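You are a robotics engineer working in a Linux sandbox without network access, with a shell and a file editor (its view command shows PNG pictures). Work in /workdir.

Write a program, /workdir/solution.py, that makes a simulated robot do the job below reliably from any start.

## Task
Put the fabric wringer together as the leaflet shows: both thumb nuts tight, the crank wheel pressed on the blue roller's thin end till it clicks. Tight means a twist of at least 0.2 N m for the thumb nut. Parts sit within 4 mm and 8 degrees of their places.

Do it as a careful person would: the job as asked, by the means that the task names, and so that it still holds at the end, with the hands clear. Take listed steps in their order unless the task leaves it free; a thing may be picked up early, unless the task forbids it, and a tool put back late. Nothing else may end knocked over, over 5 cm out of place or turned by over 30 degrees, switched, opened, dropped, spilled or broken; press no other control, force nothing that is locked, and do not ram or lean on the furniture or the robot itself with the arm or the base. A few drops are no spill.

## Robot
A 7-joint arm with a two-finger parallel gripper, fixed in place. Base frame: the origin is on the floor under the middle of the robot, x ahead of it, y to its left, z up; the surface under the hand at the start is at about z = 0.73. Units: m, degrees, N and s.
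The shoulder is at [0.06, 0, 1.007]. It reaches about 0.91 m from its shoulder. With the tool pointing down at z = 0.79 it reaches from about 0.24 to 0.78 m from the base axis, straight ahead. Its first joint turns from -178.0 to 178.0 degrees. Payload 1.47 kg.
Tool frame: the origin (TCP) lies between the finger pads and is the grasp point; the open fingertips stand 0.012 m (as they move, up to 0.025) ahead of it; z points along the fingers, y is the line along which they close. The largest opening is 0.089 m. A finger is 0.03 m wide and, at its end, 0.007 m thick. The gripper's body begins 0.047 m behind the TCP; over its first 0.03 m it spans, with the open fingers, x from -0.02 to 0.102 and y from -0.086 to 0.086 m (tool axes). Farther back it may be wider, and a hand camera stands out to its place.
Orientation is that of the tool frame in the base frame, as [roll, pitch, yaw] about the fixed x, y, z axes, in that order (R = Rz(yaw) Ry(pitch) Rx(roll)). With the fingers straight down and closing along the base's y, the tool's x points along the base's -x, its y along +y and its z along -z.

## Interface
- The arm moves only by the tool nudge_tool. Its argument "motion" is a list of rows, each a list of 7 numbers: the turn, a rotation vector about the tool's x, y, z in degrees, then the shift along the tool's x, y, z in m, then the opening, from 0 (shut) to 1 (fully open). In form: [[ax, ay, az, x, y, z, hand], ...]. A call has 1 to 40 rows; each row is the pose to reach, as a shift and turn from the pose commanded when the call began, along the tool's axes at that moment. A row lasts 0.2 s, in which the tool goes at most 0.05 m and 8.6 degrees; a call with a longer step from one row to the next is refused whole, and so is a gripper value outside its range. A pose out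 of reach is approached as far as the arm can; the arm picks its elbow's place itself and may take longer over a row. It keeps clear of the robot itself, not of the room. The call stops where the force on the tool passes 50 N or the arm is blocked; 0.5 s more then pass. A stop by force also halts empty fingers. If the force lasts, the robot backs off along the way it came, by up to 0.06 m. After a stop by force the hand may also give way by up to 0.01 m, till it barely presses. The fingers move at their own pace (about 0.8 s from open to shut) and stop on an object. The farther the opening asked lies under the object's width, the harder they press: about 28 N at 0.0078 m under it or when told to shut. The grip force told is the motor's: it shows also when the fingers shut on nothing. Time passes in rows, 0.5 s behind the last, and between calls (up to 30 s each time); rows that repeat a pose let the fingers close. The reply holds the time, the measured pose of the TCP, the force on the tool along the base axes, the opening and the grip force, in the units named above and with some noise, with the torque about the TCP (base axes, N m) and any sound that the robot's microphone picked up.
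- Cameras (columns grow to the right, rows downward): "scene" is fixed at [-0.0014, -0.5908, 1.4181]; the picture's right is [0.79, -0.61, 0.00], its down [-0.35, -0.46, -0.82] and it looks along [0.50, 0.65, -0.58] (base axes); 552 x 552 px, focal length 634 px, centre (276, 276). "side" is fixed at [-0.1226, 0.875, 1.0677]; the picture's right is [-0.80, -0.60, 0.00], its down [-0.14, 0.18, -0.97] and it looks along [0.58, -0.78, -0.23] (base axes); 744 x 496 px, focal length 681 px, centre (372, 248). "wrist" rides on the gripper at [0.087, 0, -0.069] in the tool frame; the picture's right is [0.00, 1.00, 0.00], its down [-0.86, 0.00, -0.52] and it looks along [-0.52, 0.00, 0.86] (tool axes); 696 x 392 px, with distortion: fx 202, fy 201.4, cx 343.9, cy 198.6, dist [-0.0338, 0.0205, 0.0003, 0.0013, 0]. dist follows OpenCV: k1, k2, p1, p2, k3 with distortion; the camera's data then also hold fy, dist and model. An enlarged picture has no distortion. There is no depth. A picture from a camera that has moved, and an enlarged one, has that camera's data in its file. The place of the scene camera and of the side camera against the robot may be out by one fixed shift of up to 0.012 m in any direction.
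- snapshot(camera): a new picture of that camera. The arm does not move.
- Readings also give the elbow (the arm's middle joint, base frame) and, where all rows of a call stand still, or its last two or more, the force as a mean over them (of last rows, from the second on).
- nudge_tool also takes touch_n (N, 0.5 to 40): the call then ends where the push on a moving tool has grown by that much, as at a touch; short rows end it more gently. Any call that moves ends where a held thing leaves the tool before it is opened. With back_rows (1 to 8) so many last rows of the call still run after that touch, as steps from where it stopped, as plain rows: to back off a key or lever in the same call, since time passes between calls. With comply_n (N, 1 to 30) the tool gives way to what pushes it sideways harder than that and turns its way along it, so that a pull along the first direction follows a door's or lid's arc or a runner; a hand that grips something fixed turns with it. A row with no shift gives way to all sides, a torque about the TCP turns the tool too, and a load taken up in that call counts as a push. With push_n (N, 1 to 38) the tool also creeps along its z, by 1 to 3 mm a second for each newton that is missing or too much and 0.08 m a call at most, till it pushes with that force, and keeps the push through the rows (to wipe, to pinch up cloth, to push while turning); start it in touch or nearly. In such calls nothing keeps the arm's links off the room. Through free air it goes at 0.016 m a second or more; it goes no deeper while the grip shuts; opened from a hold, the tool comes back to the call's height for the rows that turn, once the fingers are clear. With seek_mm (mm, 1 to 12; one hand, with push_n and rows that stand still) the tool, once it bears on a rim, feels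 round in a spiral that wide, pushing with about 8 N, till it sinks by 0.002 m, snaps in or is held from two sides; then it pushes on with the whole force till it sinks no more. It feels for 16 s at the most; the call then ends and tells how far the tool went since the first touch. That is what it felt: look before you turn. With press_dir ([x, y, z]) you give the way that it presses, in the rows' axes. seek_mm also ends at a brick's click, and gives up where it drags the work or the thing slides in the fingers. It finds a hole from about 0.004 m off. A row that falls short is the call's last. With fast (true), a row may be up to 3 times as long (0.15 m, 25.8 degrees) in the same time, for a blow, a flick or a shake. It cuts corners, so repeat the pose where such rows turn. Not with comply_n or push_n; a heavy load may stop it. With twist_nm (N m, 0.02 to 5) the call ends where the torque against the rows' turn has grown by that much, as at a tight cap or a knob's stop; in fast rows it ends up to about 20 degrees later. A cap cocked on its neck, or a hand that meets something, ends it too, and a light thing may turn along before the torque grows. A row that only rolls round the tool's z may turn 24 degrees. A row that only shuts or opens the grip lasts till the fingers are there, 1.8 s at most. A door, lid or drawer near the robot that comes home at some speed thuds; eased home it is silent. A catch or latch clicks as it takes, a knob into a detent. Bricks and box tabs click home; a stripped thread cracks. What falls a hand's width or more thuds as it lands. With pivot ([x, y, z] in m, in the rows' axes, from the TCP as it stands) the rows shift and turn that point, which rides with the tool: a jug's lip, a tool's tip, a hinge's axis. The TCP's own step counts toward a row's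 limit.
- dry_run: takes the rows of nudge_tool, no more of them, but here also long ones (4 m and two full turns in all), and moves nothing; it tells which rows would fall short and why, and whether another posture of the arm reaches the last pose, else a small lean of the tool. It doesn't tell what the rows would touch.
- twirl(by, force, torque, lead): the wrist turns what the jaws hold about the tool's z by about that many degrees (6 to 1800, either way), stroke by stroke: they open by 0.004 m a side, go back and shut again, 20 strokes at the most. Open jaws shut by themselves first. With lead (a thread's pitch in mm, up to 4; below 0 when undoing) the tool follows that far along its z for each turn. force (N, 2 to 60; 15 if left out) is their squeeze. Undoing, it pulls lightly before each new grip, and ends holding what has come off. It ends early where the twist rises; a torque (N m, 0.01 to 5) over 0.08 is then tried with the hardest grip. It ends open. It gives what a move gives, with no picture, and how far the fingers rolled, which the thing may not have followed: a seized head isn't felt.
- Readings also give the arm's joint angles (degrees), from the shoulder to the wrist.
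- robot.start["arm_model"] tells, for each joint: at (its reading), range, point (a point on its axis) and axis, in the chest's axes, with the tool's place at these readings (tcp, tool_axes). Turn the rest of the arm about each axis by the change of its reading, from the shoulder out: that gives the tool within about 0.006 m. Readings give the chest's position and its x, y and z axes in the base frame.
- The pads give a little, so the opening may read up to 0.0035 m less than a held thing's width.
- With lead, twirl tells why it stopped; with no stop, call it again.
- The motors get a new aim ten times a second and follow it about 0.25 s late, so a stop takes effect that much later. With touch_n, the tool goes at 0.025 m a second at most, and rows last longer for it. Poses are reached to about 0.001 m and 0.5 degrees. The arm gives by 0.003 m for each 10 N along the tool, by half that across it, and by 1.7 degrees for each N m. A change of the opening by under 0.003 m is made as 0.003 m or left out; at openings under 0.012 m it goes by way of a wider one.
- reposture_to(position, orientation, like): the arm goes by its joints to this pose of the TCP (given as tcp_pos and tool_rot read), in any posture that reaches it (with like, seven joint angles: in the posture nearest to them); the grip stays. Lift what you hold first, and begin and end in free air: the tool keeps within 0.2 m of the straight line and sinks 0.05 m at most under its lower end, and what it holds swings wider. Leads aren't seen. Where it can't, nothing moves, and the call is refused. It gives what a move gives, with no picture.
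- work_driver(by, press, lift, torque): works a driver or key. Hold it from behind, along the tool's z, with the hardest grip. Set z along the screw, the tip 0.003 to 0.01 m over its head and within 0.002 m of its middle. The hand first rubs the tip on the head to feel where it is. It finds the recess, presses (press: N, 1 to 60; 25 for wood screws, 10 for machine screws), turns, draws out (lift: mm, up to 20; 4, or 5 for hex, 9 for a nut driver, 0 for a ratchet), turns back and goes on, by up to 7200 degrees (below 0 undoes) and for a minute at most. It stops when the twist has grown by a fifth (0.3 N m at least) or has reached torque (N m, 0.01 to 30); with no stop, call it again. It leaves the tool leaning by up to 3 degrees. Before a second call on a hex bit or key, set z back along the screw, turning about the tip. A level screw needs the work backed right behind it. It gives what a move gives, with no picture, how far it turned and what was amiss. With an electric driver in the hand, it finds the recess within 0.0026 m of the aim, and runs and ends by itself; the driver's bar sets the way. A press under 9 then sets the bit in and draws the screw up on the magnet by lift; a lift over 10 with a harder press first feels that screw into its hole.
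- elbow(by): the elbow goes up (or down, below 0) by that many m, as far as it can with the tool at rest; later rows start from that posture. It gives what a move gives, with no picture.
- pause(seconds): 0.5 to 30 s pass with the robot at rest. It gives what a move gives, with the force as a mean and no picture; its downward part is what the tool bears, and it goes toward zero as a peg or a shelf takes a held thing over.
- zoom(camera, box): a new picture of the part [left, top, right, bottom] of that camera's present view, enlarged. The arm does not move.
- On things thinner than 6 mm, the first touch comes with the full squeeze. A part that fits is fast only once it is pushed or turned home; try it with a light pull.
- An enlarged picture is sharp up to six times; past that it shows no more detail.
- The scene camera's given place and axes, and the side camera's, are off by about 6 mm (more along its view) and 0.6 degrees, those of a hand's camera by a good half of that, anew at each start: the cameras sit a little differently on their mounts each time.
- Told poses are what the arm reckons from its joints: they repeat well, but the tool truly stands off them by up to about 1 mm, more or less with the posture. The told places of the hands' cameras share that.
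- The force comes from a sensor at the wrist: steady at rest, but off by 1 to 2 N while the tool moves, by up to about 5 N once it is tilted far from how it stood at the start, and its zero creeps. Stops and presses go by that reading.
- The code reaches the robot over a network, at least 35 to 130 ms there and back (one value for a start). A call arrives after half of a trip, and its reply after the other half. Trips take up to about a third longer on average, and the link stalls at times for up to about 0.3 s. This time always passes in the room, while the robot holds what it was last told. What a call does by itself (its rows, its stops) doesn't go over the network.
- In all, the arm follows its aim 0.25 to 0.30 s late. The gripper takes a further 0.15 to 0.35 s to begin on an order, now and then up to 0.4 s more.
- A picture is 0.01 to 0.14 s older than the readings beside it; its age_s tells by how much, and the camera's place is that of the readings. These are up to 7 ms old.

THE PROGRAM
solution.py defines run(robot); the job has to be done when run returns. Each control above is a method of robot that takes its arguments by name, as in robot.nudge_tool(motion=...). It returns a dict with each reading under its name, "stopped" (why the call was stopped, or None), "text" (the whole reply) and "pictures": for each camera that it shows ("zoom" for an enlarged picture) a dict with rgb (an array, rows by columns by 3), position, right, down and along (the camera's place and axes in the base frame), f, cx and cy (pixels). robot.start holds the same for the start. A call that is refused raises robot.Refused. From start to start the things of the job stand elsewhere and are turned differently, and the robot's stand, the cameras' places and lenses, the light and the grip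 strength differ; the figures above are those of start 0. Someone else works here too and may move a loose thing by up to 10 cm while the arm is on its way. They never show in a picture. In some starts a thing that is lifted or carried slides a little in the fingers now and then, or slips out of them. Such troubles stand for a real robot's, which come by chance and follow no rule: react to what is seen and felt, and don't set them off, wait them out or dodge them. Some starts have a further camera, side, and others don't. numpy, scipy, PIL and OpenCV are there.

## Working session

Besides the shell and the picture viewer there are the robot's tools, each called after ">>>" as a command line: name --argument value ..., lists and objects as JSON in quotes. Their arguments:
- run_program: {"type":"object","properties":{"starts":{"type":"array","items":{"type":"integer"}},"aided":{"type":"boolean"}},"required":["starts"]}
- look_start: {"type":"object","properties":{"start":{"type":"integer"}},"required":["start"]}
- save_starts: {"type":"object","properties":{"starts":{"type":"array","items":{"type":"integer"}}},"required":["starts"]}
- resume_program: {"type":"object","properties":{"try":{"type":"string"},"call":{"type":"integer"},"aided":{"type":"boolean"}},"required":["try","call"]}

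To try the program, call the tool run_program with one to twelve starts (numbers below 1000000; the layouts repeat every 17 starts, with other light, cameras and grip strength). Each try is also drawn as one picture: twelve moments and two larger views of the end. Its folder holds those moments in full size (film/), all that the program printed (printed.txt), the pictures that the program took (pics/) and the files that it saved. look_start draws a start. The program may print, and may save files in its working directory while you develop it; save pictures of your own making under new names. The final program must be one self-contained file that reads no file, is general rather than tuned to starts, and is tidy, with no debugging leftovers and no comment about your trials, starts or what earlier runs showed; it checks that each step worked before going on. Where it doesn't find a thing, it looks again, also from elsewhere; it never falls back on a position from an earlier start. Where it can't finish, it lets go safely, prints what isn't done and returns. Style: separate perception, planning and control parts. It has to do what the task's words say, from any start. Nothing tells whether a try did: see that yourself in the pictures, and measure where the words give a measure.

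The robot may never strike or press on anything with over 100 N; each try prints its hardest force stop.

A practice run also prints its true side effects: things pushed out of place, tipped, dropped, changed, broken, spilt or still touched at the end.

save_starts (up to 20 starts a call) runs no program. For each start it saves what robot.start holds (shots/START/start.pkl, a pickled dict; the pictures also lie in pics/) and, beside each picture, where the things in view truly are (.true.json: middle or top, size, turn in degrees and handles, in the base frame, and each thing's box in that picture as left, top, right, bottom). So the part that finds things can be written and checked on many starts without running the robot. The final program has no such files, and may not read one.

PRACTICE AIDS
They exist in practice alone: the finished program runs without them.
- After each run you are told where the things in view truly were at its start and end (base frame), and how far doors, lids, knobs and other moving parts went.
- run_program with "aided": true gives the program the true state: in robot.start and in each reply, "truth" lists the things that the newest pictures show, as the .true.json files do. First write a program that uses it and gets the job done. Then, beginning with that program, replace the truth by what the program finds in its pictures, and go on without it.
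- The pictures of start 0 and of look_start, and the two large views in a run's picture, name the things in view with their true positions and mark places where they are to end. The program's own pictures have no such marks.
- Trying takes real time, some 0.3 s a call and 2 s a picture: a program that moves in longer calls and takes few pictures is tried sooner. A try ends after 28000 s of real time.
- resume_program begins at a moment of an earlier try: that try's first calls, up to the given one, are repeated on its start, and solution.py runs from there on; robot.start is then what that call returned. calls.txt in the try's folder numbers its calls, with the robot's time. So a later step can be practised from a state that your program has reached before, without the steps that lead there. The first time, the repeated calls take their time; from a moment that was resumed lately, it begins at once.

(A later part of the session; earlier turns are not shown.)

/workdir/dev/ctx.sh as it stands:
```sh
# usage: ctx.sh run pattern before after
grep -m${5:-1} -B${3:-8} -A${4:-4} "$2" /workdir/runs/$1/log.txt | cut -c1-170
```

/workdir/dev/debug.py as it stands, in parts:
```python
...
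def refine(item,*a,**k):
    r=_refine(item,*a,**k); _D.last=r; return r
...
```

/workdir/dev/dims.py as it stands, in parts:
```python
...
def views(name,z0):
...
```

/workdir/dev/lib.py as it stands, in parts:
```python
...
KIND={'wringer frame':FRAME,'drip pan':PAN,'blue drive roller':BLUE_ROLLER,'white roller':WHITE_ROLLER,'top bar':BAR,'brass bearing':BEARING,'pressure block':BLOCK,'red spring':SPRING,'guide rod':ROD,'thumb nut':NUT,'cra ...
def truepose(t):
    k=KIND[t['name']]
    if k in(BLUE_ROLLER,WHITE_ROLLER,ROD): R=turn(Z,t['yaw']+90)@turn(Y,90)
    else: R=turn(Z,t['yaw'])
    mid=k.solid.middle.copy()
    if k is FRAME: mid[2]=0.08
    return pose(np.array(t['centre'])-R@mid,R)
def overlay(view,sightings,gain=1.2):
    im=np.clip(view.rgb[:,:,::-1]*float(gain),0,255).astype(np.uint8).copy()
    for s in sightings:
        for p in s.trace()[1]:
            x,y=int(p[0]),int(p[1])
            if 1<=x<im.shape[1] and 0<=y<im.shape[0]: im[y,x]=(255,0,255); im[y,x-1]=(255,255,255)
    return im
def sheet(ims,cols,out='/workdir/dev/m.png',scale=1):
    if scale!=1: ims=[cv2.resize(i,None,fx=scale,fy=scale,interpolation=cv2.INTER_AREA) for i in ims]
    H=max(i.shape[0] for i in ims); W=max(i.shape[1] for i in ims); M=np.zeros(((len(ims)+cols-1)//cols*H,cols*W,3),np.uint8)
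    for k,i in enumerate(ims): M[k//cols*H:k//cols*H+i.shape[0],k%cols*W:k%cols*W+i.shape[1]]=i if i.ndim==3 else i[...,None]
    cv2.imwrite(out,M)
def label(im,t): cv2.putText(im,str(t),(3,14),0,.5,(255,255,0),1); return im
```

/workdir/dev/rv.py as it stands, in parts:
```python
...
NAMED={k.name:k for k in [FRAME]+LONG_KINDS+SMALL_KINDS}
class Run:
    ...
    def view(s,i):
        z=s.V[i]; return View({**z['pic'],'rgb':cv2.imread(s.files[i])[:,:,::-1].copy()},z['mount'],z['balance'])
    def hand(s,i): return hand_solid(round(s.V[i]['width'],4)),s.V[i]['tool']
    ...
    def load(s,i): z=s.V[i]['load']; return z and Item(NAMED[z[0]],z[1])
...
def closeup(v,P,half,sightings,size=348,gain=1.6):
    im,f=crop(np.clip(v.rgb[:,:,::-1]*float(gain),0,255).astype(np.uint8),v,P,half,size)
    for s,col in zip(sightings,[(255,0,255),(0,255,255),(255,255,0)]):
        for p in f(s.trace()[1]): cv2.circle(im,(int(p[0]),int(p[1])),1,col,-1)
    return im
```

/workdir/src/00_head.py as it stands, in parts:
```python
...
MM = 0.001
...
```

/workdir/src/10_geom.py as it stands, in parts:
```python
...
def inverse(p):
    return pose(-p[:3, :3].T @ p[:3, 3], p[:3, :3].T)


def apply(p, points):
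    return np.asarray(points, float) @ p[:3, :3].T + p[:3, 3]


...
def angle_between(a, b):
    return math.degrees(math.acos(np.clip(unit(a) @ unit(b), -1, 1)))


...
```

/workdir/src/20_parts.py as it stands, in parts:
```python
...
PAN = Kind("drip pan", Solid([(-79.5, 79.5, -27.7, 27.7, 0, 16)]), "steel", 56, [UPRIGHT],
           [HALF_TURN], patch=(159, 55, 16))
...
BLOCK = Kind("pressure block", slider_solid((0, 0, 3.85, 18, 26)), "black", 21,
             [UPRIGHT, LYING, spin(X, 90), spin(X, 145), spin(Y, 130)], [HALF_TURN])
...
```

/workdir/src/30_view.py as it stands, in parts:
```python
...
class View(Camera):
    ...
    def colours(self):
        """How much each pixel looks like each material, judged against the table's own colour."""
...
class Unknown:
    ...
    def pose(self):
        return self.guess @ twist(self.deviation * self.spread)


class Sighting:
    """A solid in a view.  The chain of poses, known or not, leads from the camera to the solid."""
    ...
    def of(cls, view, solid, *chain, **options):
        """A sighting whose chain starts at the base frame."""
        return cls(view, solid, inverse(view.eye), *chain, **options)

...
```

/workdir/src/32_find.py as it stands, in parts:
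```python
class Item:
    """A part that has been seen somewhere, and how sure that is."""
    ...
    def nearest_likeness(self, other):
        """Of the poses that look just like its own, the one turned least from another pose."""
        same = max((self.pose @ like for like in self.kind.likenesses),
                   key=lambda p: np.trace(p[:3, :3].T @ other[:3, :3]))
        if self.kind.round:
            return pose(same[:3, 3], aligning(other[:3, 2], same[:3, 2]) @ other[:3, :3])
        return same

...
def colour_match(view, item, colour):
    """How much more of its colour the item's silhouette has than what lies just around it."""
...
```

View /workdir/dev/m.png

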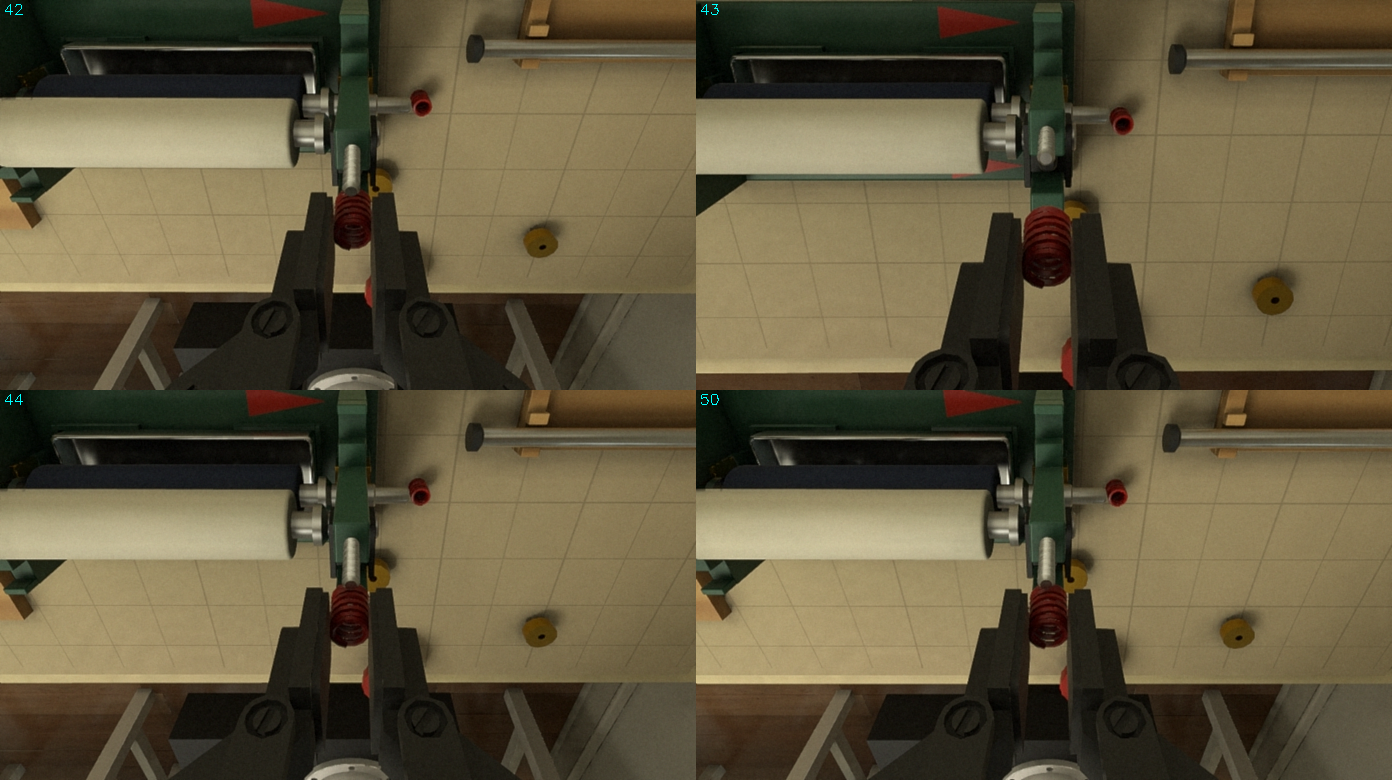

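```bash
cd /workdir && awk '/STEP spring 1/{c++} c>=1' runs/023_start0/log.txt | cut -c1-150 | sed -n 5,28p; cat > dev/a.py <<'E'
exec(open('/workdir/dev/rv.py').read())
R=Run('023_start0')
ims=[]
for i in (41,42,43,44,45,50,67,68):
    v=R.view(i); z=R.V[i+1]['load'] or R.V[i]['load']; it=Item(NAMED[z[0]],z[1]); T=R.V[i]['tool']
    s=Sighting.of(v,it.kind.solid,T@it.pose,screens=[R.hand(i)])
    ims.append(label(closeup(v,apply(T,it.middle),0.02,[s] if 1 else []),i))
    t=[t for t in R.V[i]['truth'] if t['name']=='red spring']
    t=min(t,key=lambda t:np.linalg.norm(t['centre']-T[:3,3]))
    print(i,apply(inverse(T),t['centre'])*1e3,t['tilt'],'est',it.middle*1e3,it.pose[:3,2])
sheet(ims,4)
E
OMP_NUM_THREADS=1 python dev/a.py
```

```text
207 346s   feel False from [ 0.   0.7 -0.4] at [  -8.2 -206.6   38.9] off [ 0.   1.  -0.7] F [-0.1 -0.3  0.1] T [ 6. -2. -1.] w 0.03
212 353s   load pic41 0.88 [-0.6  0.3  0. ][0. 0. 0.]
212 353s   frame pic41 0.81 [ 0.2 -0.1 -0.5][ 0.   0.  -0.2]
214 355s   load pic42 0.84 [-2.9 -0.2  5.4][ 0.1 -9.9  0. ]
214 355s   frame pic42 0.77 [-0.1 -0.2 -0.3][0.  0.  0.1]
216 358s   feel True from [-0.1  0.4 -0.5] at [104.1   1.4 172.2] off [-0.7  0.7  2.9] F [-0.2 -0.1  0.9] T [3. 2. 0.] w 0.014
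217 360s   push 6 at [104.1   1.3 172.1] F [-1.4  0.4  4. ] T [ 0. -4.  0.] turn [ 0.1 -0.3  0. ] w 0.014
218 361s   push 9 at [104.1   1.1 172.1] F [-0.  -0.5  3. ] T [-1. -4. -1.] turn [-0.  -0.2 -0. ] w 0.014
219 362s   push 12 at [104.5   0.5 172. ] F [-0.1  0.4  3. ] T [ 3. -4.  2.] turn [-0.  -0.2  0.1] w 0.0136
219 362s   ease False 12.7 [-0.5  0.4 13.8]
223 366s   load pic43 0.91 [-2.9 -0.  -1.5][ 0.  10.7  0. ]
223 366s   frame pic43 0.76 [-0.3  0.   0.4][ 0.   0.  -0.1]
225 368s   load pic44 0.89 [0.7 0.2 0. ][0. 0. 0.]
225 368s   frame pic44 0.78 [ 0.4  0.  -0.4][0.  0.  0.1]
227 371s   feel True from [-0.3 -0.3 -1. ] at [104.9   5.6 172.8] off [ 0.2 -0.1  4.4] F [ 0.1 -0.4  0.5] T [4. 3. 0.] w 0.0136
228 372s   push 6 at [104.8   5.6 172.7] F [-0.5 -0.4  4.7] T [ 4. -4. -1.] turn [ 0.1 -0.4 -0. ] w 0.0136
229 374s   push 9 at [104.8   5.6 172.7] F [-0.8  0.6  3.6] T [-4.  8.  1.] turn [ 0.1 -0.  -0. ] w 0.0136
230 375s   push 12 at [104.8   5.4 172.7] F [-0.1 -0.2  2.4] T [-1. -7.  0.] turn [-0.  -0.3 -0. ] w 0.0136
230 375s   ease False 12.7 [ 0.  -0.2 15.9]
234 378s   load pic45 0.95 [ 0.4 -0.2  0. ][0. 0. 0.]
234 378s   frame pic45 0.78 [-0.2  0.2  0.4][ 0.   0.  -0.1]
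236 380s   load pic46 0.93 [-0.5  0.1  0. ][0. 0. 0.]
236 380s   frame pic46 0.71 [ 0.1 -0.4 -0.3][0.  0.  0.1]
238 383s   feel True from [ 0.2 -0.5 -0.8] at [105.6   7.7 172.5] off [ 0.8 -0.1  4.2] F [-0.1  0.   0.4] T [ 1.  1. -1.] w 0.0136
41 [-1.05 -0.56 29.  ] 0 est [-1.41  0.29 29.29] [ 0.  0. -1.]
42 [-0.05 -0.55 29.  ] 0 est [-6.72  0.11 34.25] [ 0.17  0.   -0.99]
43 [-0.1   0.34 28.44] 12 est [-5.89  0.09 33.63] [-0.01  0.   -1.  ]
44 [ 0.25 -0.6  28.7 ] 1 est [-5.21  0.25 33.63] [-0.01  0.   -1.  ]
45 [-0.16  0.1  28.41] 2 est [-4.83  0.02 33.63] [-0.01  0.   -1.  ]
50 [ 0.29 -0.45 28.1 ] 4 est [-5.23  0.4  33.63] [-0.01  0.   -1.  ]
67 [ 1.56  0.04 30.09] 0 est [ 1.5   0.23 30.37] [ 0.  0. -1.]
68 [ 1.76 -0.36 29.98] 0 est [ 1.5   0.23 30.37] [ 0.  0. -1.]
```

View /workdir/dev/m.png

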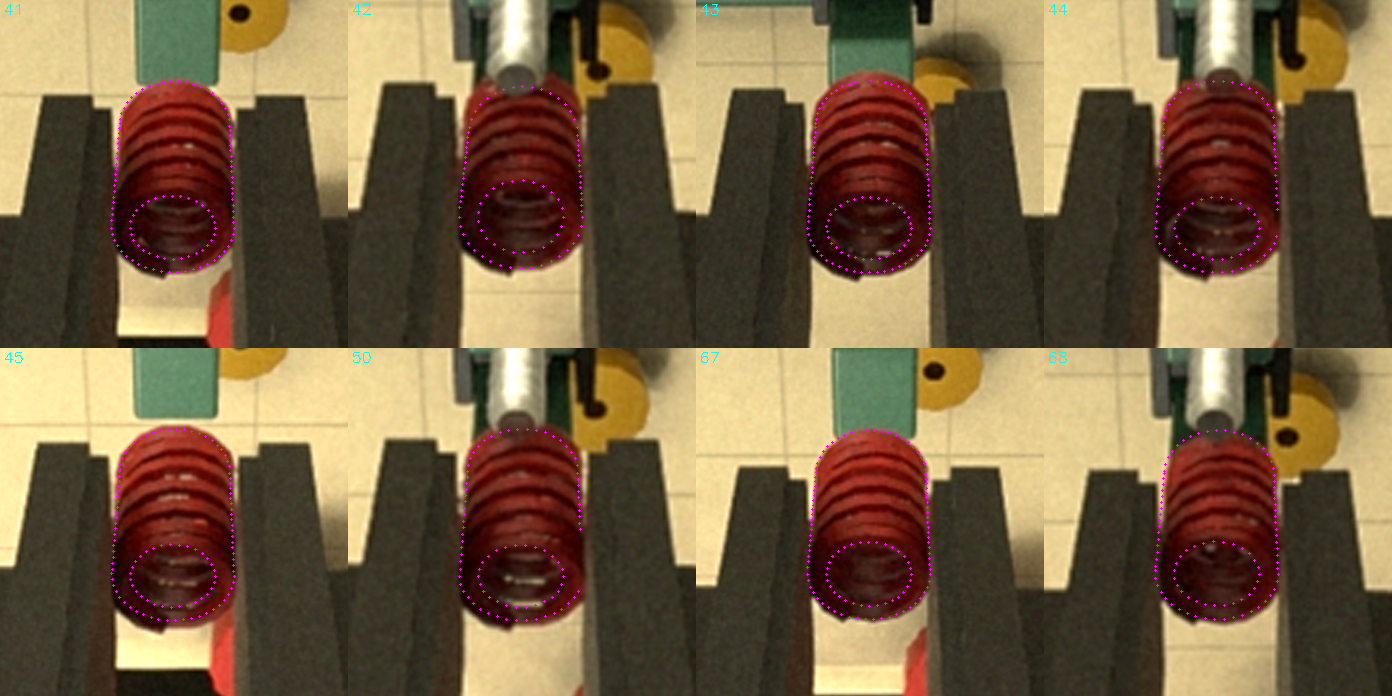

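```bash
cd /workdir && cat > dev/slides.py <<'E'
exec(open('/workdir/dev/rv.py').read())
for d in sys.argv[1:]:
    d=d.rstrip('/').split('/')[-1]
    V=pickle.load(open(f'/workdir/runs/{d}/views.pkl','rb'))
    for i,z in enumerate(V):
        if z['load'] is None or not z['truth'] or z['by'] not in('sight','measure_load'): continue
        it=Item(NAMED[z['load'][0]],z['load'][1]); T=z['tool']
        ts=[t for t in z['truth'] if KIND.get(t['name']) is it.kind]
        if not ts: continue
        t=min(ts,key=lambda t:np.linalg.norm(t['centre']-T[:3,3]))
        after=V[i+1]['load'] if i+1<len(V) and V[i+1]['load'] and V[i+1]['load'][0]==z['load'][0] else None
        first=not(i and V[i-1]['load'])
        mid=np.vstack(it.kind.room.hulls); mid=(mid.min(0)+mid.max(0))/2
        e=(apply(inverse(T),t['centre'])-apply(it.pose,mid))*1e3
        if first and (np.abs(e).max()>2 or t['tilt']>2): print(d,i,it.kind.name,'true-before',e,'tilt',t['tilt'],'tooltilt',round(angle_between(T[:3,2],-Z)))
E
OMP_NUM_THREADS=1 python dev/slides.py runs/02[123]_*
```

```text
Traceback (most recent call last):
  File "/workdir/dev/slides.py", line 4, in <module>
    V=pickle.load(open(f'/workdir/runs/{d}/views.pkl','rb'))
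                  ~~~~^^^^^^^^^^^^^^^^^^^^^^^^^^^^^^^^^^^^^
FileNotFoundError: [Errno 2] No such file or directory: '/workdir/runs/021_start0/views.pkl'
```

```bash
cd /workdir && cat > dev/a.py <<'E'
exec(open('/workdir/dev/rv.py').read())
ims=[]
for r,ii in (('023_start9',(11,13,14)),('023_start15',(37,38)),('023_start0',(79,))):
  R=Run(r)
  for i in ii:
    ims.append(label(R.view(i).rgb[:,:,::-1].copy(),i))
sheet(ims,2)
E
OMP_NUM_THREADS=1 python dev/a.py
```

```text
(no output)
```

View /workdir/dev/m.png

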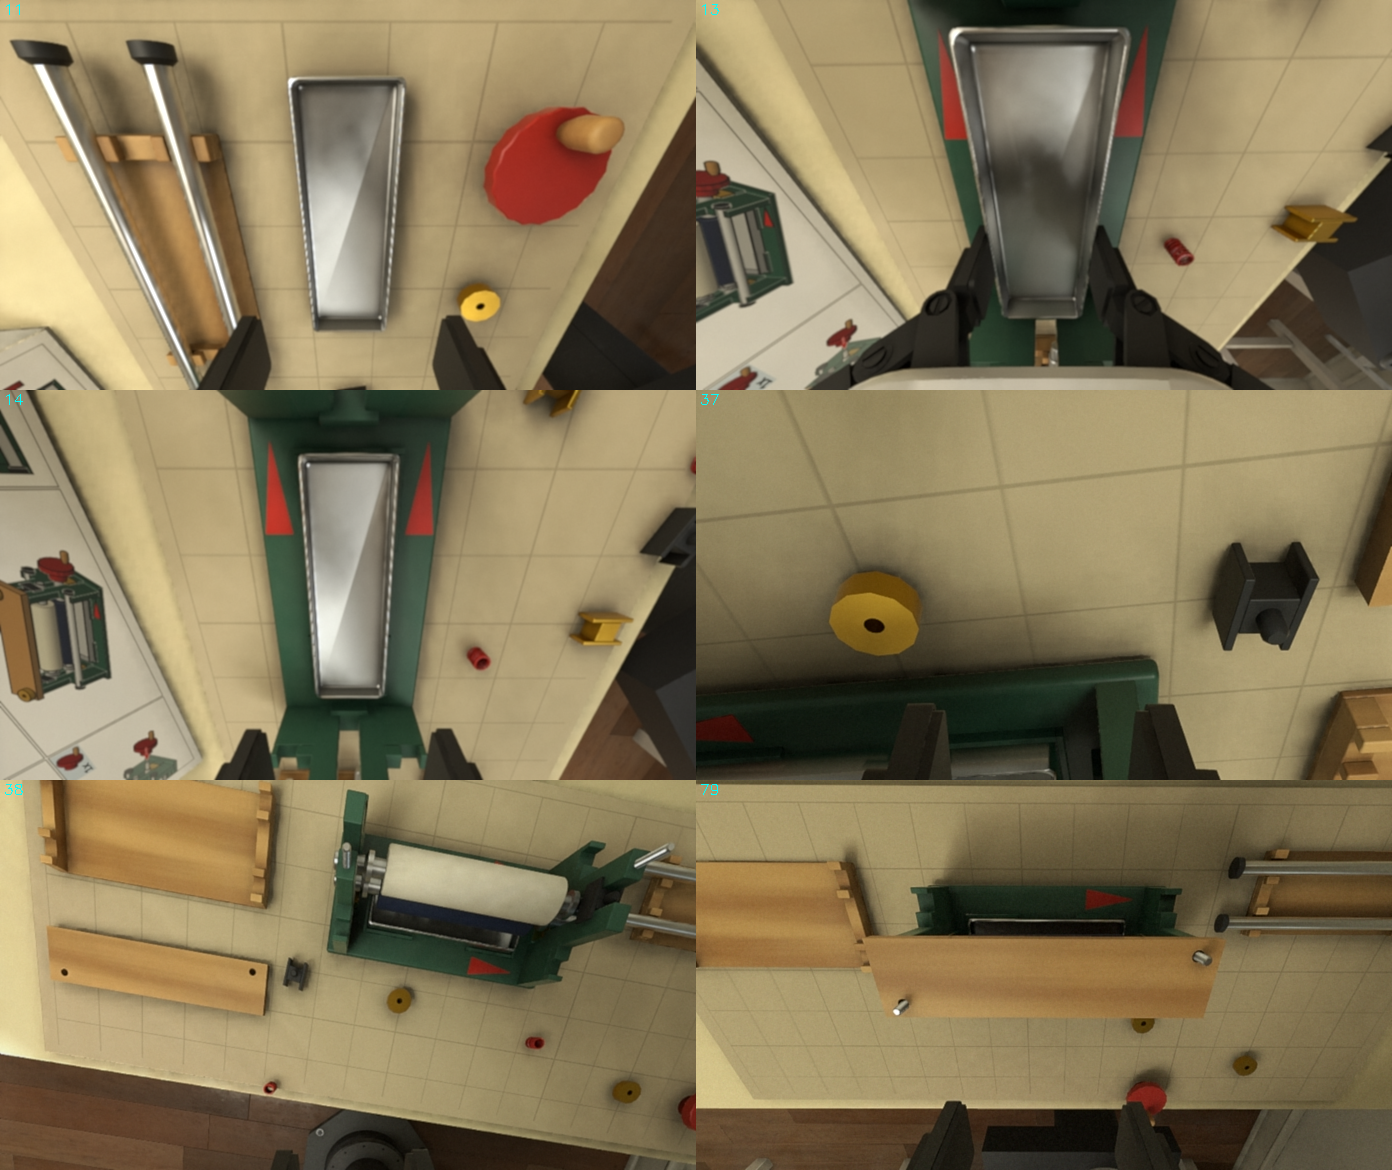

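```bash
cd /workdir && OMP_NUM_THREADS=1 python dev/slides.py runs/02[23]_*; grep -h "  load" runs/02[23]_*/log.txt | awk '{print $5}' | sort -n | awk '{a[NR]=$1} END{print NR,a[1],a[2],a[3],a[5],a[10],a[int(NR/2)]}'; python - <<'E'
import pickle
V=pickle.load(open('/workdir/runs/023_start0/views.pkl','rb'))
print(V[79]['truth'][:3])
E
cat dev/tlib.py dev/trun.py
```

```text
022_start0 21 blue roller true-before [-0.13  0.26 -0.61] tilt 90 tooltilt 0
022_start0 25 white roller true-before [ 0.45 -0.12  0.07] tilt 90 tooltilt 0
022_start0 29 pressure block true-before [-8.14  0.44 -0.67] tilt 0 tooltilt 0
022_start15 9 drip pan true-before [-2.35  0.2   0.82] tilt 0 tooltilt 0
022_start15 20 bearing true-before [ 0.7  -0.09  0.11] tilt 4 tooltilt 11
022_start15 24 blue roller true-before [ 0.25  0.02 -0.77] tilt 90 tooltilt 0
022_start15 28 white roller true-before [ 1.23  0.34 -0.19] tilt 90 tooltilt 0
022_start15 36 pressure block true-before [ 0.69 -0.21  3.63] tilt 0 tooltilt 0
023_start0 21 blue roller true-before [ 0.19 -0.07 -0.5 ] tilt 90 tooltilt 0
023_start0 25 white roller true-before [ 0.94 -0.26  0.53] tilt 90 tooltilt 0
023_start15 23 blue roller true-before [ 0.57 -0.07  3.07] tilt 86 tooltilt 0
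023_start15 27 white roller true-before [1.65 0.54 0.02] tilt 90 tooltilt 0
023_start5 24 blue roller true-before [ 0.84  0.33 -0.1 ] tilt 90 tooltilt 0
023_start5 28 white roller true-before [ 0.92 -0.32  0.89] tilt 90 tooltilt 0
023_start5 67 spring true-before [ 1.7  -0.24 -0.7 ] tilt 90 tooltilt 0
023_start5 73 spring true-before [ 1.   -0.47  0.12] tilt 179 tooltilt 32
023_start5 75 spring true-before [0.32 0.11 0.11] tilt 179 tooltilt 1
023_start9 12 drip pan true-before [ 1.85 -0.29 -3.02] tilt 0 tooltilt 0
159 0.61 0.64 0.66 0.68 0.7 0.87
[{'name': 'wringer frame', 'centre': [0.499, 0.102, 0.819], 'size': [0.242, 0.116, 0.16], 'yaw': -90.0, 'tilt': 0, 'foot_top_z': [0.739, 0.899]}, {'name': 'drip pan', 'centre': [0.5, 0.102, 0.76], 'size': [0.16, 0.056, 0.016], 'yaw': 90.0, 'tilt': 0, 'foot_top_z': [0.752, 0.768]}, {'name': 'blue drive roller', 'centre': [0.499, 0.093, 0.791], 'size': [0.036, 0.036, 0.258], 'yaw': -180.0, 'tilt': 90, 'foot_top_z': [0.77, 0.811]}]
import pickle
def down(yaw,pitch=0,roll=0): return turn(Z,yaw)@turn(X,180)@turn(Y,pitch)@turn(X,roll)
def tip(w): return 0.012+math.sqrt(0.055**2-(0.035465-(0.0889-w)/2)**2)-0.042039
class T:
    def __init__(s,robot):
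        s.r=robot; s.n=0; s.up(robot.start); s.aim=s.tool.copy(); s.hand=min(1,s.w/0.0888); s.log=[]; s.quiet=3
    def up(s,r):
        s.last=r; s.n+=1; s.tool=pose(r['tcp_pos'],Rotation.from_euler('xyz',r['tool_rot'],degrees=True).as_matrix()); s.w=r['grip_width']; s.F=np.array(r.get('mean force') or r['ft_force']); return r
    def say(s,tag,r):
        extra=[l for l in r['text'].split('\n') if not any(l.startswith(k) for k in ('time_s','tcp_pos','tool_rot','ft_force','wrist_t','grip','joint','elbow','chest','mean force','truth'))]
        ex=' | '.join(l for l in extra if not l.startswith(('stopped in row','stops so far')) and l.strip())
        st=(r['stopped'] or '').replace('the force on the tool changed by as much as was asked','TOUCH').split('; the commanded')[0].replace('stopped in ','')
        if s.quiet>98 and tag.startswith("go"): return
        if s.quiet and not st and not ex and np.linalg.norm(s.F)<s.quiet and tag.startswith('go'): return
        p=(apply(inverse(F),s.tool[:3,3])*1000).round(1).tolist()
        print(tag.split(' [')[0],p,'F',s.F.round(1).tolist(),'T',r['wrist_torque'],'w',r['grip_width'],round(r['gripper_force']),st[:200],ex[:400],'#',s.n)
    def path(s,poses,w=None,step=0.04,ang=8,hold=0,tag='go',**k):
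        if w is not None: s.hand=float(np.clip(w/0.0888,0,1))
        P=[]; a=s.aim
        for b in poses:
            d,g=gap_between(a,b); n=max(1,math.ceil(max(d/step,g/ang)-1e-6)); rv=rotation_vector(a[:3,:3].T@b[:3,:3])
            P+=[pose(a[:3,3]+(b[:3,3]-a[:3,3])*i/n,a[:3,:3]@Rotation.from_rotvec(rv*i/n,degrees=True).as_matrix()) for i in range(1,n+1)]; a=b
        P+=[P[-1]]*hold
        while P:
            Q,P=P[:40],P[40:]
            rows=[[*map(float,rotation_vector(m[:3,:3])),*map(float,m[:3,3]),s.hand] for m in (inverse(s.aim)@p for p in Q)]
            r=s.up(s.r.nudge_tool(motion=rows,**k)); s.say(f'{tag} {np.round(Q[-1][:3,3],4).tolist()} {k or ""}',r)
            if r['stopped'] or any(x in k for x in('push_n','comply_n')): s.aim=s.tool.copy(); break
            s.aim=Q[-1].copy()
        return r
    def go(s,p=None,R=None,**k):
        return s.path([pose(s.aim[:3,3] if p is None else p,s.aim[:3,:3] if R is None else R)],**k)
    def by(s,d,**k): return s.go(s.aim[:3,3]+d,**k)
    def grip(s,w): return s.go(w=w,tag='grip')
    def sync(s):
        e=s.tool[:3,3]-s.aim[:3,3]; s.aim[:3,3]+=e-np.clip(e,-.0005,.0005)
    def pause(s,t=0.6):
        r=s.up(s.r.pause(seconds=t)); s.say('pause',r); return r
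    def rep(s,p,R,like=None):
        k={} if like is None else dict(like=[float(v) for v in like])
        r=s.up(s.r.reposture_to(position=[float(v) for v in p],orientation=[float(v) for v in Rotation.from_matrix(R).as_euler('xyz',degrees=True)],**k))
        s.say('rep',r); s.aim=pose(p,R); return r
    def zoom(s,cam,P,half,name=''):
        if cam=='wrist':
            c=np.array([[0,1,0],[-.8564,0,-.5165],[-.5165,0,.8564]])@(apply(inverse(s.tool),P)-[0.087,0,-0.069]); f,cx,cy,W,H=202,344,198,696,392
        else:
            z=pickle.load(open('/workdir/shots/%d/start.pkl'%START,'rb'))['pictures'][cam] if cam not in s.r.start.get('pictures',{}) else s.r.start['pictures'][cam]
            c=np.array([z['right'],z['down'],z['along']])@(np.array(P)-z['position']); f,cx,cy=z['f'],z['cx'],z['cy']; H,W=z['rgb'].shape[:2]
        u=cx+f*c[0]/c[2]; v=cy+f*c[1]/c[2]; h=min(max(f*half/c[2],H/12),H/2-1); w=h*W/H
        l=min(max(u-w,0),W-2*w); t=min(max(v-h,0),H-2*h)
        r=s.r.zoom(camera=cam,box=[float(x) for x in(l,t,l+2*w,t+2*h)]); z=r['pictures']['zoom']
        s.log.append((name,s.tool[:3,3].copy(),s.tool[:3,:3].copy(),z)); cv2.imwrite(f'z{len(s.log)-1:02d}_{name}.png',z['rgb'][:,:,::-1])
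        s.n+=1; return r
    def where(s,name,near,cam='scene'):
        r=s.r.snapshot(camera=cam); s.n+=1; L=r['truth'] if isinstance(r['truth'],list) else r['truth']['things']
        t=min((t for t in L if name in t['name']),key=lambda t:np.linalg.norm(np.array(t['centre'][:2])-near[:2])); print('   AT',t['name'],t['centre'],t['yaw'],t['tilt']); return t
    def truth(s,r,names):
        for t in r.get('truth',[]) if isinstance(r.get('truth'),list) else r.get('truth',{}).get('things',[]):
            if any(n in t['name'] for n in names): print('   TRUE',t['name'],t['centre'],t['yaw'],t['tilt'],t['foot_top_z'])
    def done(s):
        pickle.dump(s.log,open('log.pkl','wb')); print('.'*2500)
START=0
def run(robot):
    x=T(robot)
    try: job(x)
    finally: pickle.dump(x.log,open('log.pkl','wb'))
```

```bash
cd /workdir && bash dev/ctx.sh 022_start0 "load pic29" 4 12; echo; bash dev/ctx.sh 022_start15 "load pic36" 3 12; echo;  bash dev/ctx.sh 023_start15 "load pic23" 2 12;  cat > dev/a.py <<'E'
exec(open('/workdir/dev/rv.py').read())
ims=[]
for r,ii in (('022_start0',(29,30,34,35)),('022_start15',(36,37,40,41))):
  R=Run(r)
  for i in ii:
    v=R.view(i); z=R.V[i+1]['load'] or R.V[i]['load']
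    if z is None: continue
    it=Item(NAMED[z[0]],z[1]); T=R.V[i]['tool']
    s=Sighting.of(v,it.kind.solid,T@it.pose,screens=[R.hand(i)])
    ims.append(label(closeup(v,apply(T,0.025*Z),0.03,[s]),i))
    t=[t for t in R.V[i]['truth'] if KIND.get(t['name']) is it.kind]
    t=min(t,key=lambda t:np.linalg.norm(t['centre']-T[:3,3]))
    print(i,apply(inverse(T),t['centre'])*1e3,t['tilt'],'est',it.middle*1e3,it.pose[:3,2])
sheet(ims,4)
E
OMP_NUM_THREADS=1 python dev/a.py
```

```text
136 224s   find block55
136 224s  confirm pressure block pic28 [ 0.3 -1.5  0.5][ 0.1 -0.8  2.5] up 1.0 z 0.0 true[-5.8  3.8  0.2] tilt0
136 224s  pick pressure block cost 0.5 tilt 0 0 drop 2 open 37 [-12. -36.  56. 159.  39.  51.  43.]
138 227s   feel False from [ 0.4  0.3 -0.9] at [ -91.  -213.2   29.3] off [-0.2  0.1 -0.8] F [0.3 0.3 0.1] T [-4.  3.  0.] w 0.0372
143 235s   load pic29 0.8 [-9.5  0.4  0.9][ 0.2 -1.9  0.2]
143 235s   frame pic29 0.81 [0.4 0.1 0.5][ 0.  0. -0.]
145 238s   load pic30 0.78 [-0.4  0.1 -0. ][0. 0. 0.]
145 238s   frame pic30 0.74 [-0.1  0.  -0.5][0. 0. 0.]
147 241s   feel True from [ 0.2  0.3 -0.6] at [104.8  10.3 162.9] off [0.3 1.  7.8] F [-0.1  0.2  0.6] T [-1.  0.  1.] w 0.0211
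148 242s   push 6 at [104.9  10.8 162.9] F [-0.9  0.3  4.6] T [-1.  1. -1.] turn [-0.1 -0.2  0.1] w 0.0211
149 244s   push 9 at [104.9  10.8 162.9] F [ 0.1 -0.1  2.9] T [0. 1. 1.] turn [-0.1 -0.2 -0.1] w 0.0211
150 245s   push 12 at [104.9  10.7 162.9] F [-0.4 -0.4  3.4] T [ 0. -3. -1.] turn [ 0.  -0.3  0. ] w 0.0211
150 245s   ease False 30.7 [ 0.3  1.8 37. ]
153 247s   load pic31 0.85 [ 0.7 -0.2 -0. ][0. 0. 0.]
153 247s   frame pic31 0.73 [ 0.  -0.2  0.1][0. 0. 0.]
155 250s   feel True from [-0.3 -0.5 -1. ] at [104.2   7.6 160.5] off [-0.4 -1.   5.2] F [0.1 0.  0.4] T [0. 3. 0.] w 0.0211
156 252s   push 6 at [104.4   6.1 157.1] F [-1.4  0.2  3. ] T [ 0. -2.  0.] turn [ 0.  -0.1 -0. ] w 0.0211

180 294s  confirm pressure block pic35 [ 1.3 -0.3  0.2][ 0.2 -1.  -0.6] up 1.0 z 0.0 true[-0.9 -0.3 -0.1] tilt0
180 294s  pick pressure block cost 1.4 tilt 0 0 drop 2 open 37 [  24.   28.   48.  111.  -27.   53. -133.]
182 298s   feel False from [-0.6 -1.   0.8] at [ -84.9 -102.9   30.2] off [-0.4 -0.8  0.4] F [-0.3  0.1  0. ] T [-1. -4.  0.] w 0.0372
188 308s   load pic36 0.91 [-1.2  0.7  4.5][ 0.1  0.1 -0.3]
188 308s   frame pic36 0.79 [ 0.1  0.6 -0.9][0. 0. 0.]
190 310s   load pic37 0.91 [-0.2 -0.   0. ][0. 0. 0.]
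190 310s   frame pic37 0.83 [ 0.1 -0.1  0. ][ 0.   0.  -0.1]
192 313s   feel True from [-0.   0.1  0.2] at [-105.8    2.3  167.3] off [-0.1 -0.1  8.6] F [-0.5 -0.8  0.3] T [-1.  0.  0.] w 0.0213
193 314s   push 6 at [-105.9    1.8  166.7] F [-0.6 -1.   3.9] T [2. 3. 1.] turn [ 0.3 -0.  -0. ] w 0.0213
194 316s   push 9 at [-105.6    1.4  153.5] F [ 0.8  1.6 -3.5] T [-4. -2. -1.] turn [-0.3  0.  -0.1] w 0.0213
194 316s   ease True 30.7 [ 0.  -1.2 23.3]
195 318s   feel False from [0. 0. 0.] at [-105.4    1.5  132.3] off [0.2 0.1 0.1] F [ 0.3  0.2 -0.5] T [ 3. -1.  0.] w 0.0213
195 318s   ease True 4.0 [ 0.3 -1.1  2.1]
201 324s   frame pic38 0.84 [-0.1 -0.   1.5][0.  0.  0.1]
201 324s  fitted pressure block (0.94, '[0.3 0.8 0.1][ 0.6 -0.2  0.1]') pic38 true[ 0.3  0.7 -1.2] tilt0
201 324s STEP spring 1

109 188s  pick blue roller cost 0.8 tilt 0 0 drop 0 open 52 [ 69.  63.  27.  42. -24.  79. -48.]
111 192s   feel False from [ 0.3 -0.2  0.5] at [-286.9   -7.9   40.3] off [-0.3  0.2  0.7] F [ 0.2 -0.3  0. ] T [3. 3. 0.] w 0.0512
116 200s   load pic23 0.86 [0.1 0.3 3.3][-0.  -3.8 -0.2]
116 200s   frame pic23 0.88 [ 0.  -0.2 -0.1][ 0.   0.  -0.2]
118 202s   load pic24 0.81 [ 0.2  0.1 -0.1][-0.  -0.1  0.1]
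118 202s   frame pic24 0.87 [ 0.1  0.4 -0. ][0. 0. 0.]
120 205s   feel False from [ 0.  -0.3 -0.4] at [ 19.3  -1.  149.7] off [ 0.4 -0.5 -0.7] F [ 0.6  0.3 -0.5] T [-4.  7.  1.] w 0.0356
120 205s   ease True 80.7 [ 0.4 -0.4 78.5]
121 211s   feel False from [ 0.4 -0.5 -0.7] at [18.9 -1.5 71.4] off [-0.1 -1.1 -0.5] F [-0.5  0.3  0. ] T [ 2. -7.  3.] w 0.0356
121 211s   ease True 2.0 [-0.  -0.9  0.2]
126 216s   frame pic25 0.77 [ 0.  -0.4 -0.1][0. 0. 0.]
126 216s  fitted blue roller (0.96, '[-0.1 -0.3  0.2][-0.   0.4 -0.1]') pic25 true[-1.   0.7 -0.1] tilt90
126 216s STEP white roller 1
129 223s   find roller80
129 223s  confirm white roller pic26 [-0.9 -0.1 -0.6][-0. -0.  0.] up 0.0 z 25.1 true[-0.8  0.4 -0.2] tilt90
29 [-8.07  0.44 15.51] 0 est [-9.45  0.38 17.06] [ 0.03  0.   -1.  ]
30 [-7.44  0.03 15.35] 2 est [-9.87  0.46 17.06] [ 0.03  0.   -1.  ]
34 [ 0.13  0.19 16.6 ] 1 est [-0.3   0.53 17.02] [ 0.  0. -1.]
35 [ 0.62 -0.04 16.8 ] 1 est [-0.3   0.53 17.02] [ 0.  0. -1.]
36 [-0.28 -0.21 21.  ] 0 est [-2.16  0.74 21.91] [-0.  0. -1.]
37 [-0.63  0.   21.  ] 0 est [-2.16  0.74 21.91] [-0.  0. -1.]
40 [-0.64 -0.36 29.9 ] 1 est [-1.4   0.3  29.99] [ 0.  0. -1.]
41 [-0.28 -0.71 29.7 ] 1 est [-1.4   0.3  29.99] [ 0.  0. -1.]
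```

View /workdir/dev/m.png

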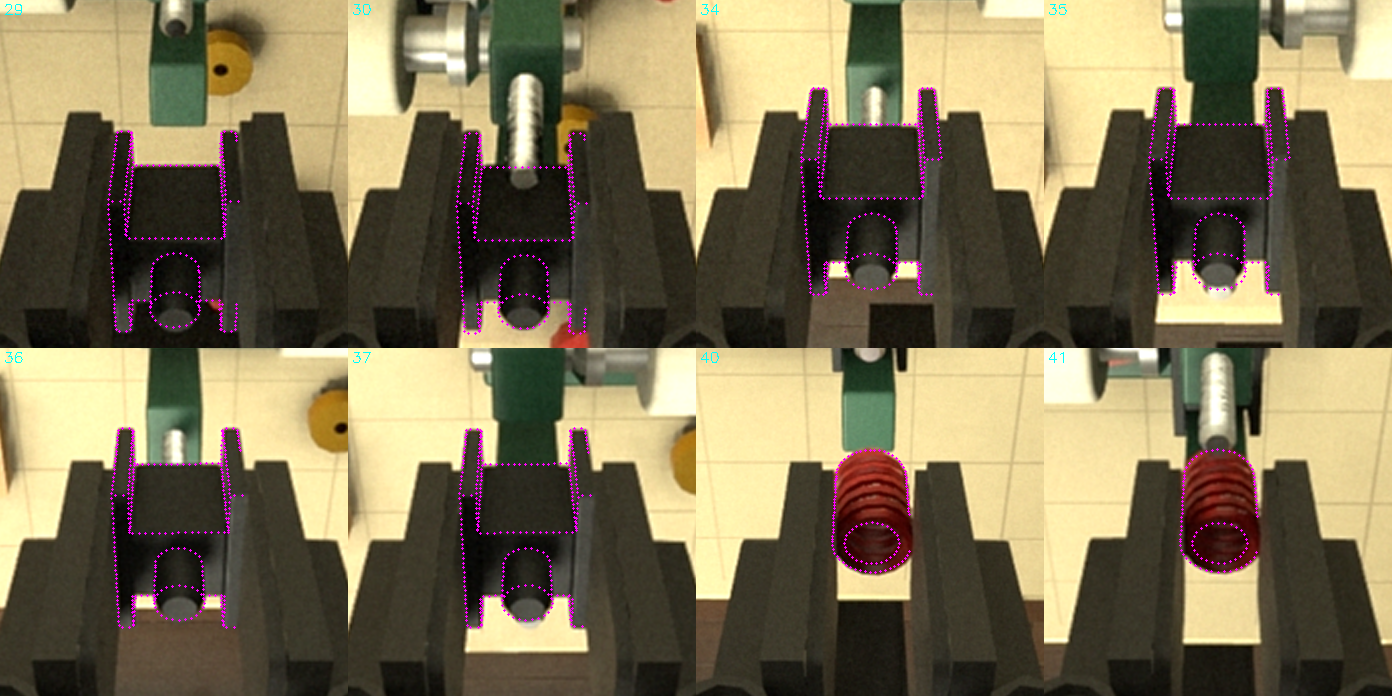

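```bash
cd /workdir && cat > dev/a.py <<'E'
exec(open('/workdir/dev/rv.py').read())
R=Run('022_start0'); i=28
v=R.view(i); z=R.V[i]
t=min([t for t in z['truth'] if t['name']=='pressure block'],key=lambda t:np.linalg.norm(t['centre']-z['tool'][:3,3]))
tp=truepose(t)
it=min([Item(NAMED[n],p) for n,p,m in R.V[i+1]['loose']+z['loose'] if n=='pressure block'],key=lambda it:np.linalg.norm(it.middle-t['centre']))
g=refine(Item(BLOCK,tp),[v],(3,3,3,3,3,8),2.5*MM,[[R.hand(i)]]); print(g.merit,g.share,colour_match(v,g,v.colours['black']),(g.middle-t['centre'])*1e3)
ims=[overlay(v,[Sighting.of(v,BLOCK.solid,it.pose)],1.3),overlay(v,[Sighting.of(v,BLOCK.solid,g.pose)],1.3),(v.colours['black']*255).astype(np.uint8),(v.colours['table']*255).astype(np.uint8)]
sheet(ims,2)
E
OMP_NUM_THREADS=1 python dev/a.py;  grep -h -B1 " confirm" runs/02[23]_*/log.txt | grep find | awk '{print $4}' | sort | tr '\n' ' '
```

```text
0.9184327793738581 1.0 0.3314465284347534 [-0.3  -0.34  1.41]
bar93 bar93 bar97 bar97 bar97 bar97 bearing70 bearing71 bearing92 bearing92 bearing92 bearing93 bearing93 bearing94 bearing94 bearing95 bearing95 bearing95 bearing95 bearing96 bearing97 bearing97 block55 block59 block73 block81 block81 block82 block84 block84 block86 block89 block91 block91 block95 pan75 pan76 pan92 pan93 pan93 pan94 roller72 roller72 roller73 roller74 roller74 roller80 roller81 roller81 roller83 roller83 spring88 spring88 spring88 spring95 spring97 spring97 spring97 spring97 spring97 spring98 spring98 spring98 spring98 spring98 spring98 spring98 
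```

View /workdir/dev/m.png

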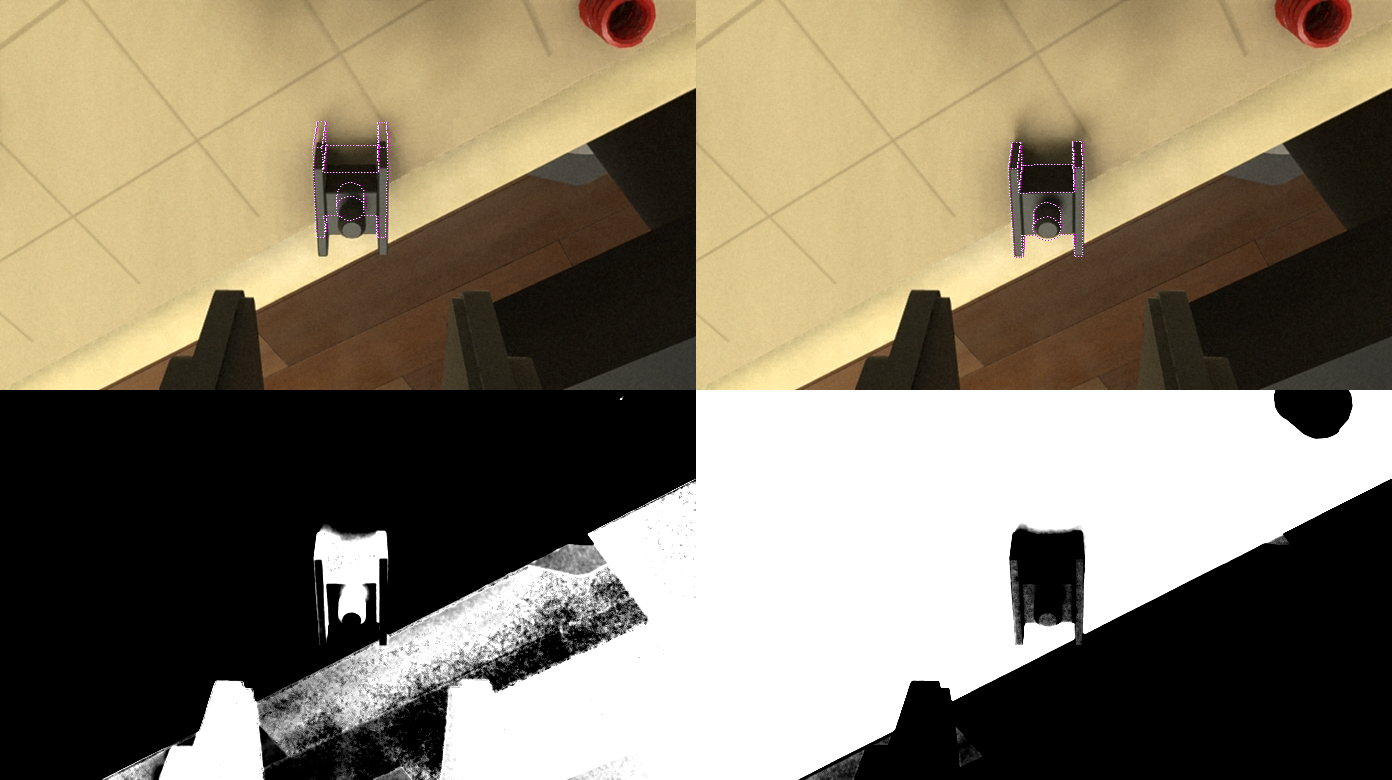

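```bash
cd /workdir && cat > dev/a.py <<'E'
exec(open('/workdir/dev/rv.py').read())
ims=[]
for r,i in (('023_start9',12),('023_start5',9),('023_start0',9)):
    R=Run(r); v=R.view(i); z=R.V[i]; T=z['tool']
    t=[t for t in z['truth'] if t['name']=='drip pan'][0]; tp=truepose(t)
    it=Item(PAN,tp); tp=it.nearest_likeness(T@z['load'][1])
    g=refine(Item(PAN,tp),[v],(2,2,0,0,0,2),2*MM,[[R.hand(i)]])
    s=Sighting.of(v,PAN.solid,g.pose,screens=[R.hand(i)])
    e=np.sign((inverse(T)@tp)[0,0])
    for P in ((70*e,22,16),(30*e,-22,16),(-70*e,0,16)):
        ims.append(closeup(v,apply(tp,np.array(P)*MM),0.02 if P[1] else 0.04,[s],gain=1.3,size=400))
sheet(ims,3)
E
OMP_NUM_THREADS=1 python dev/a.py
```

```text
(no output)
```

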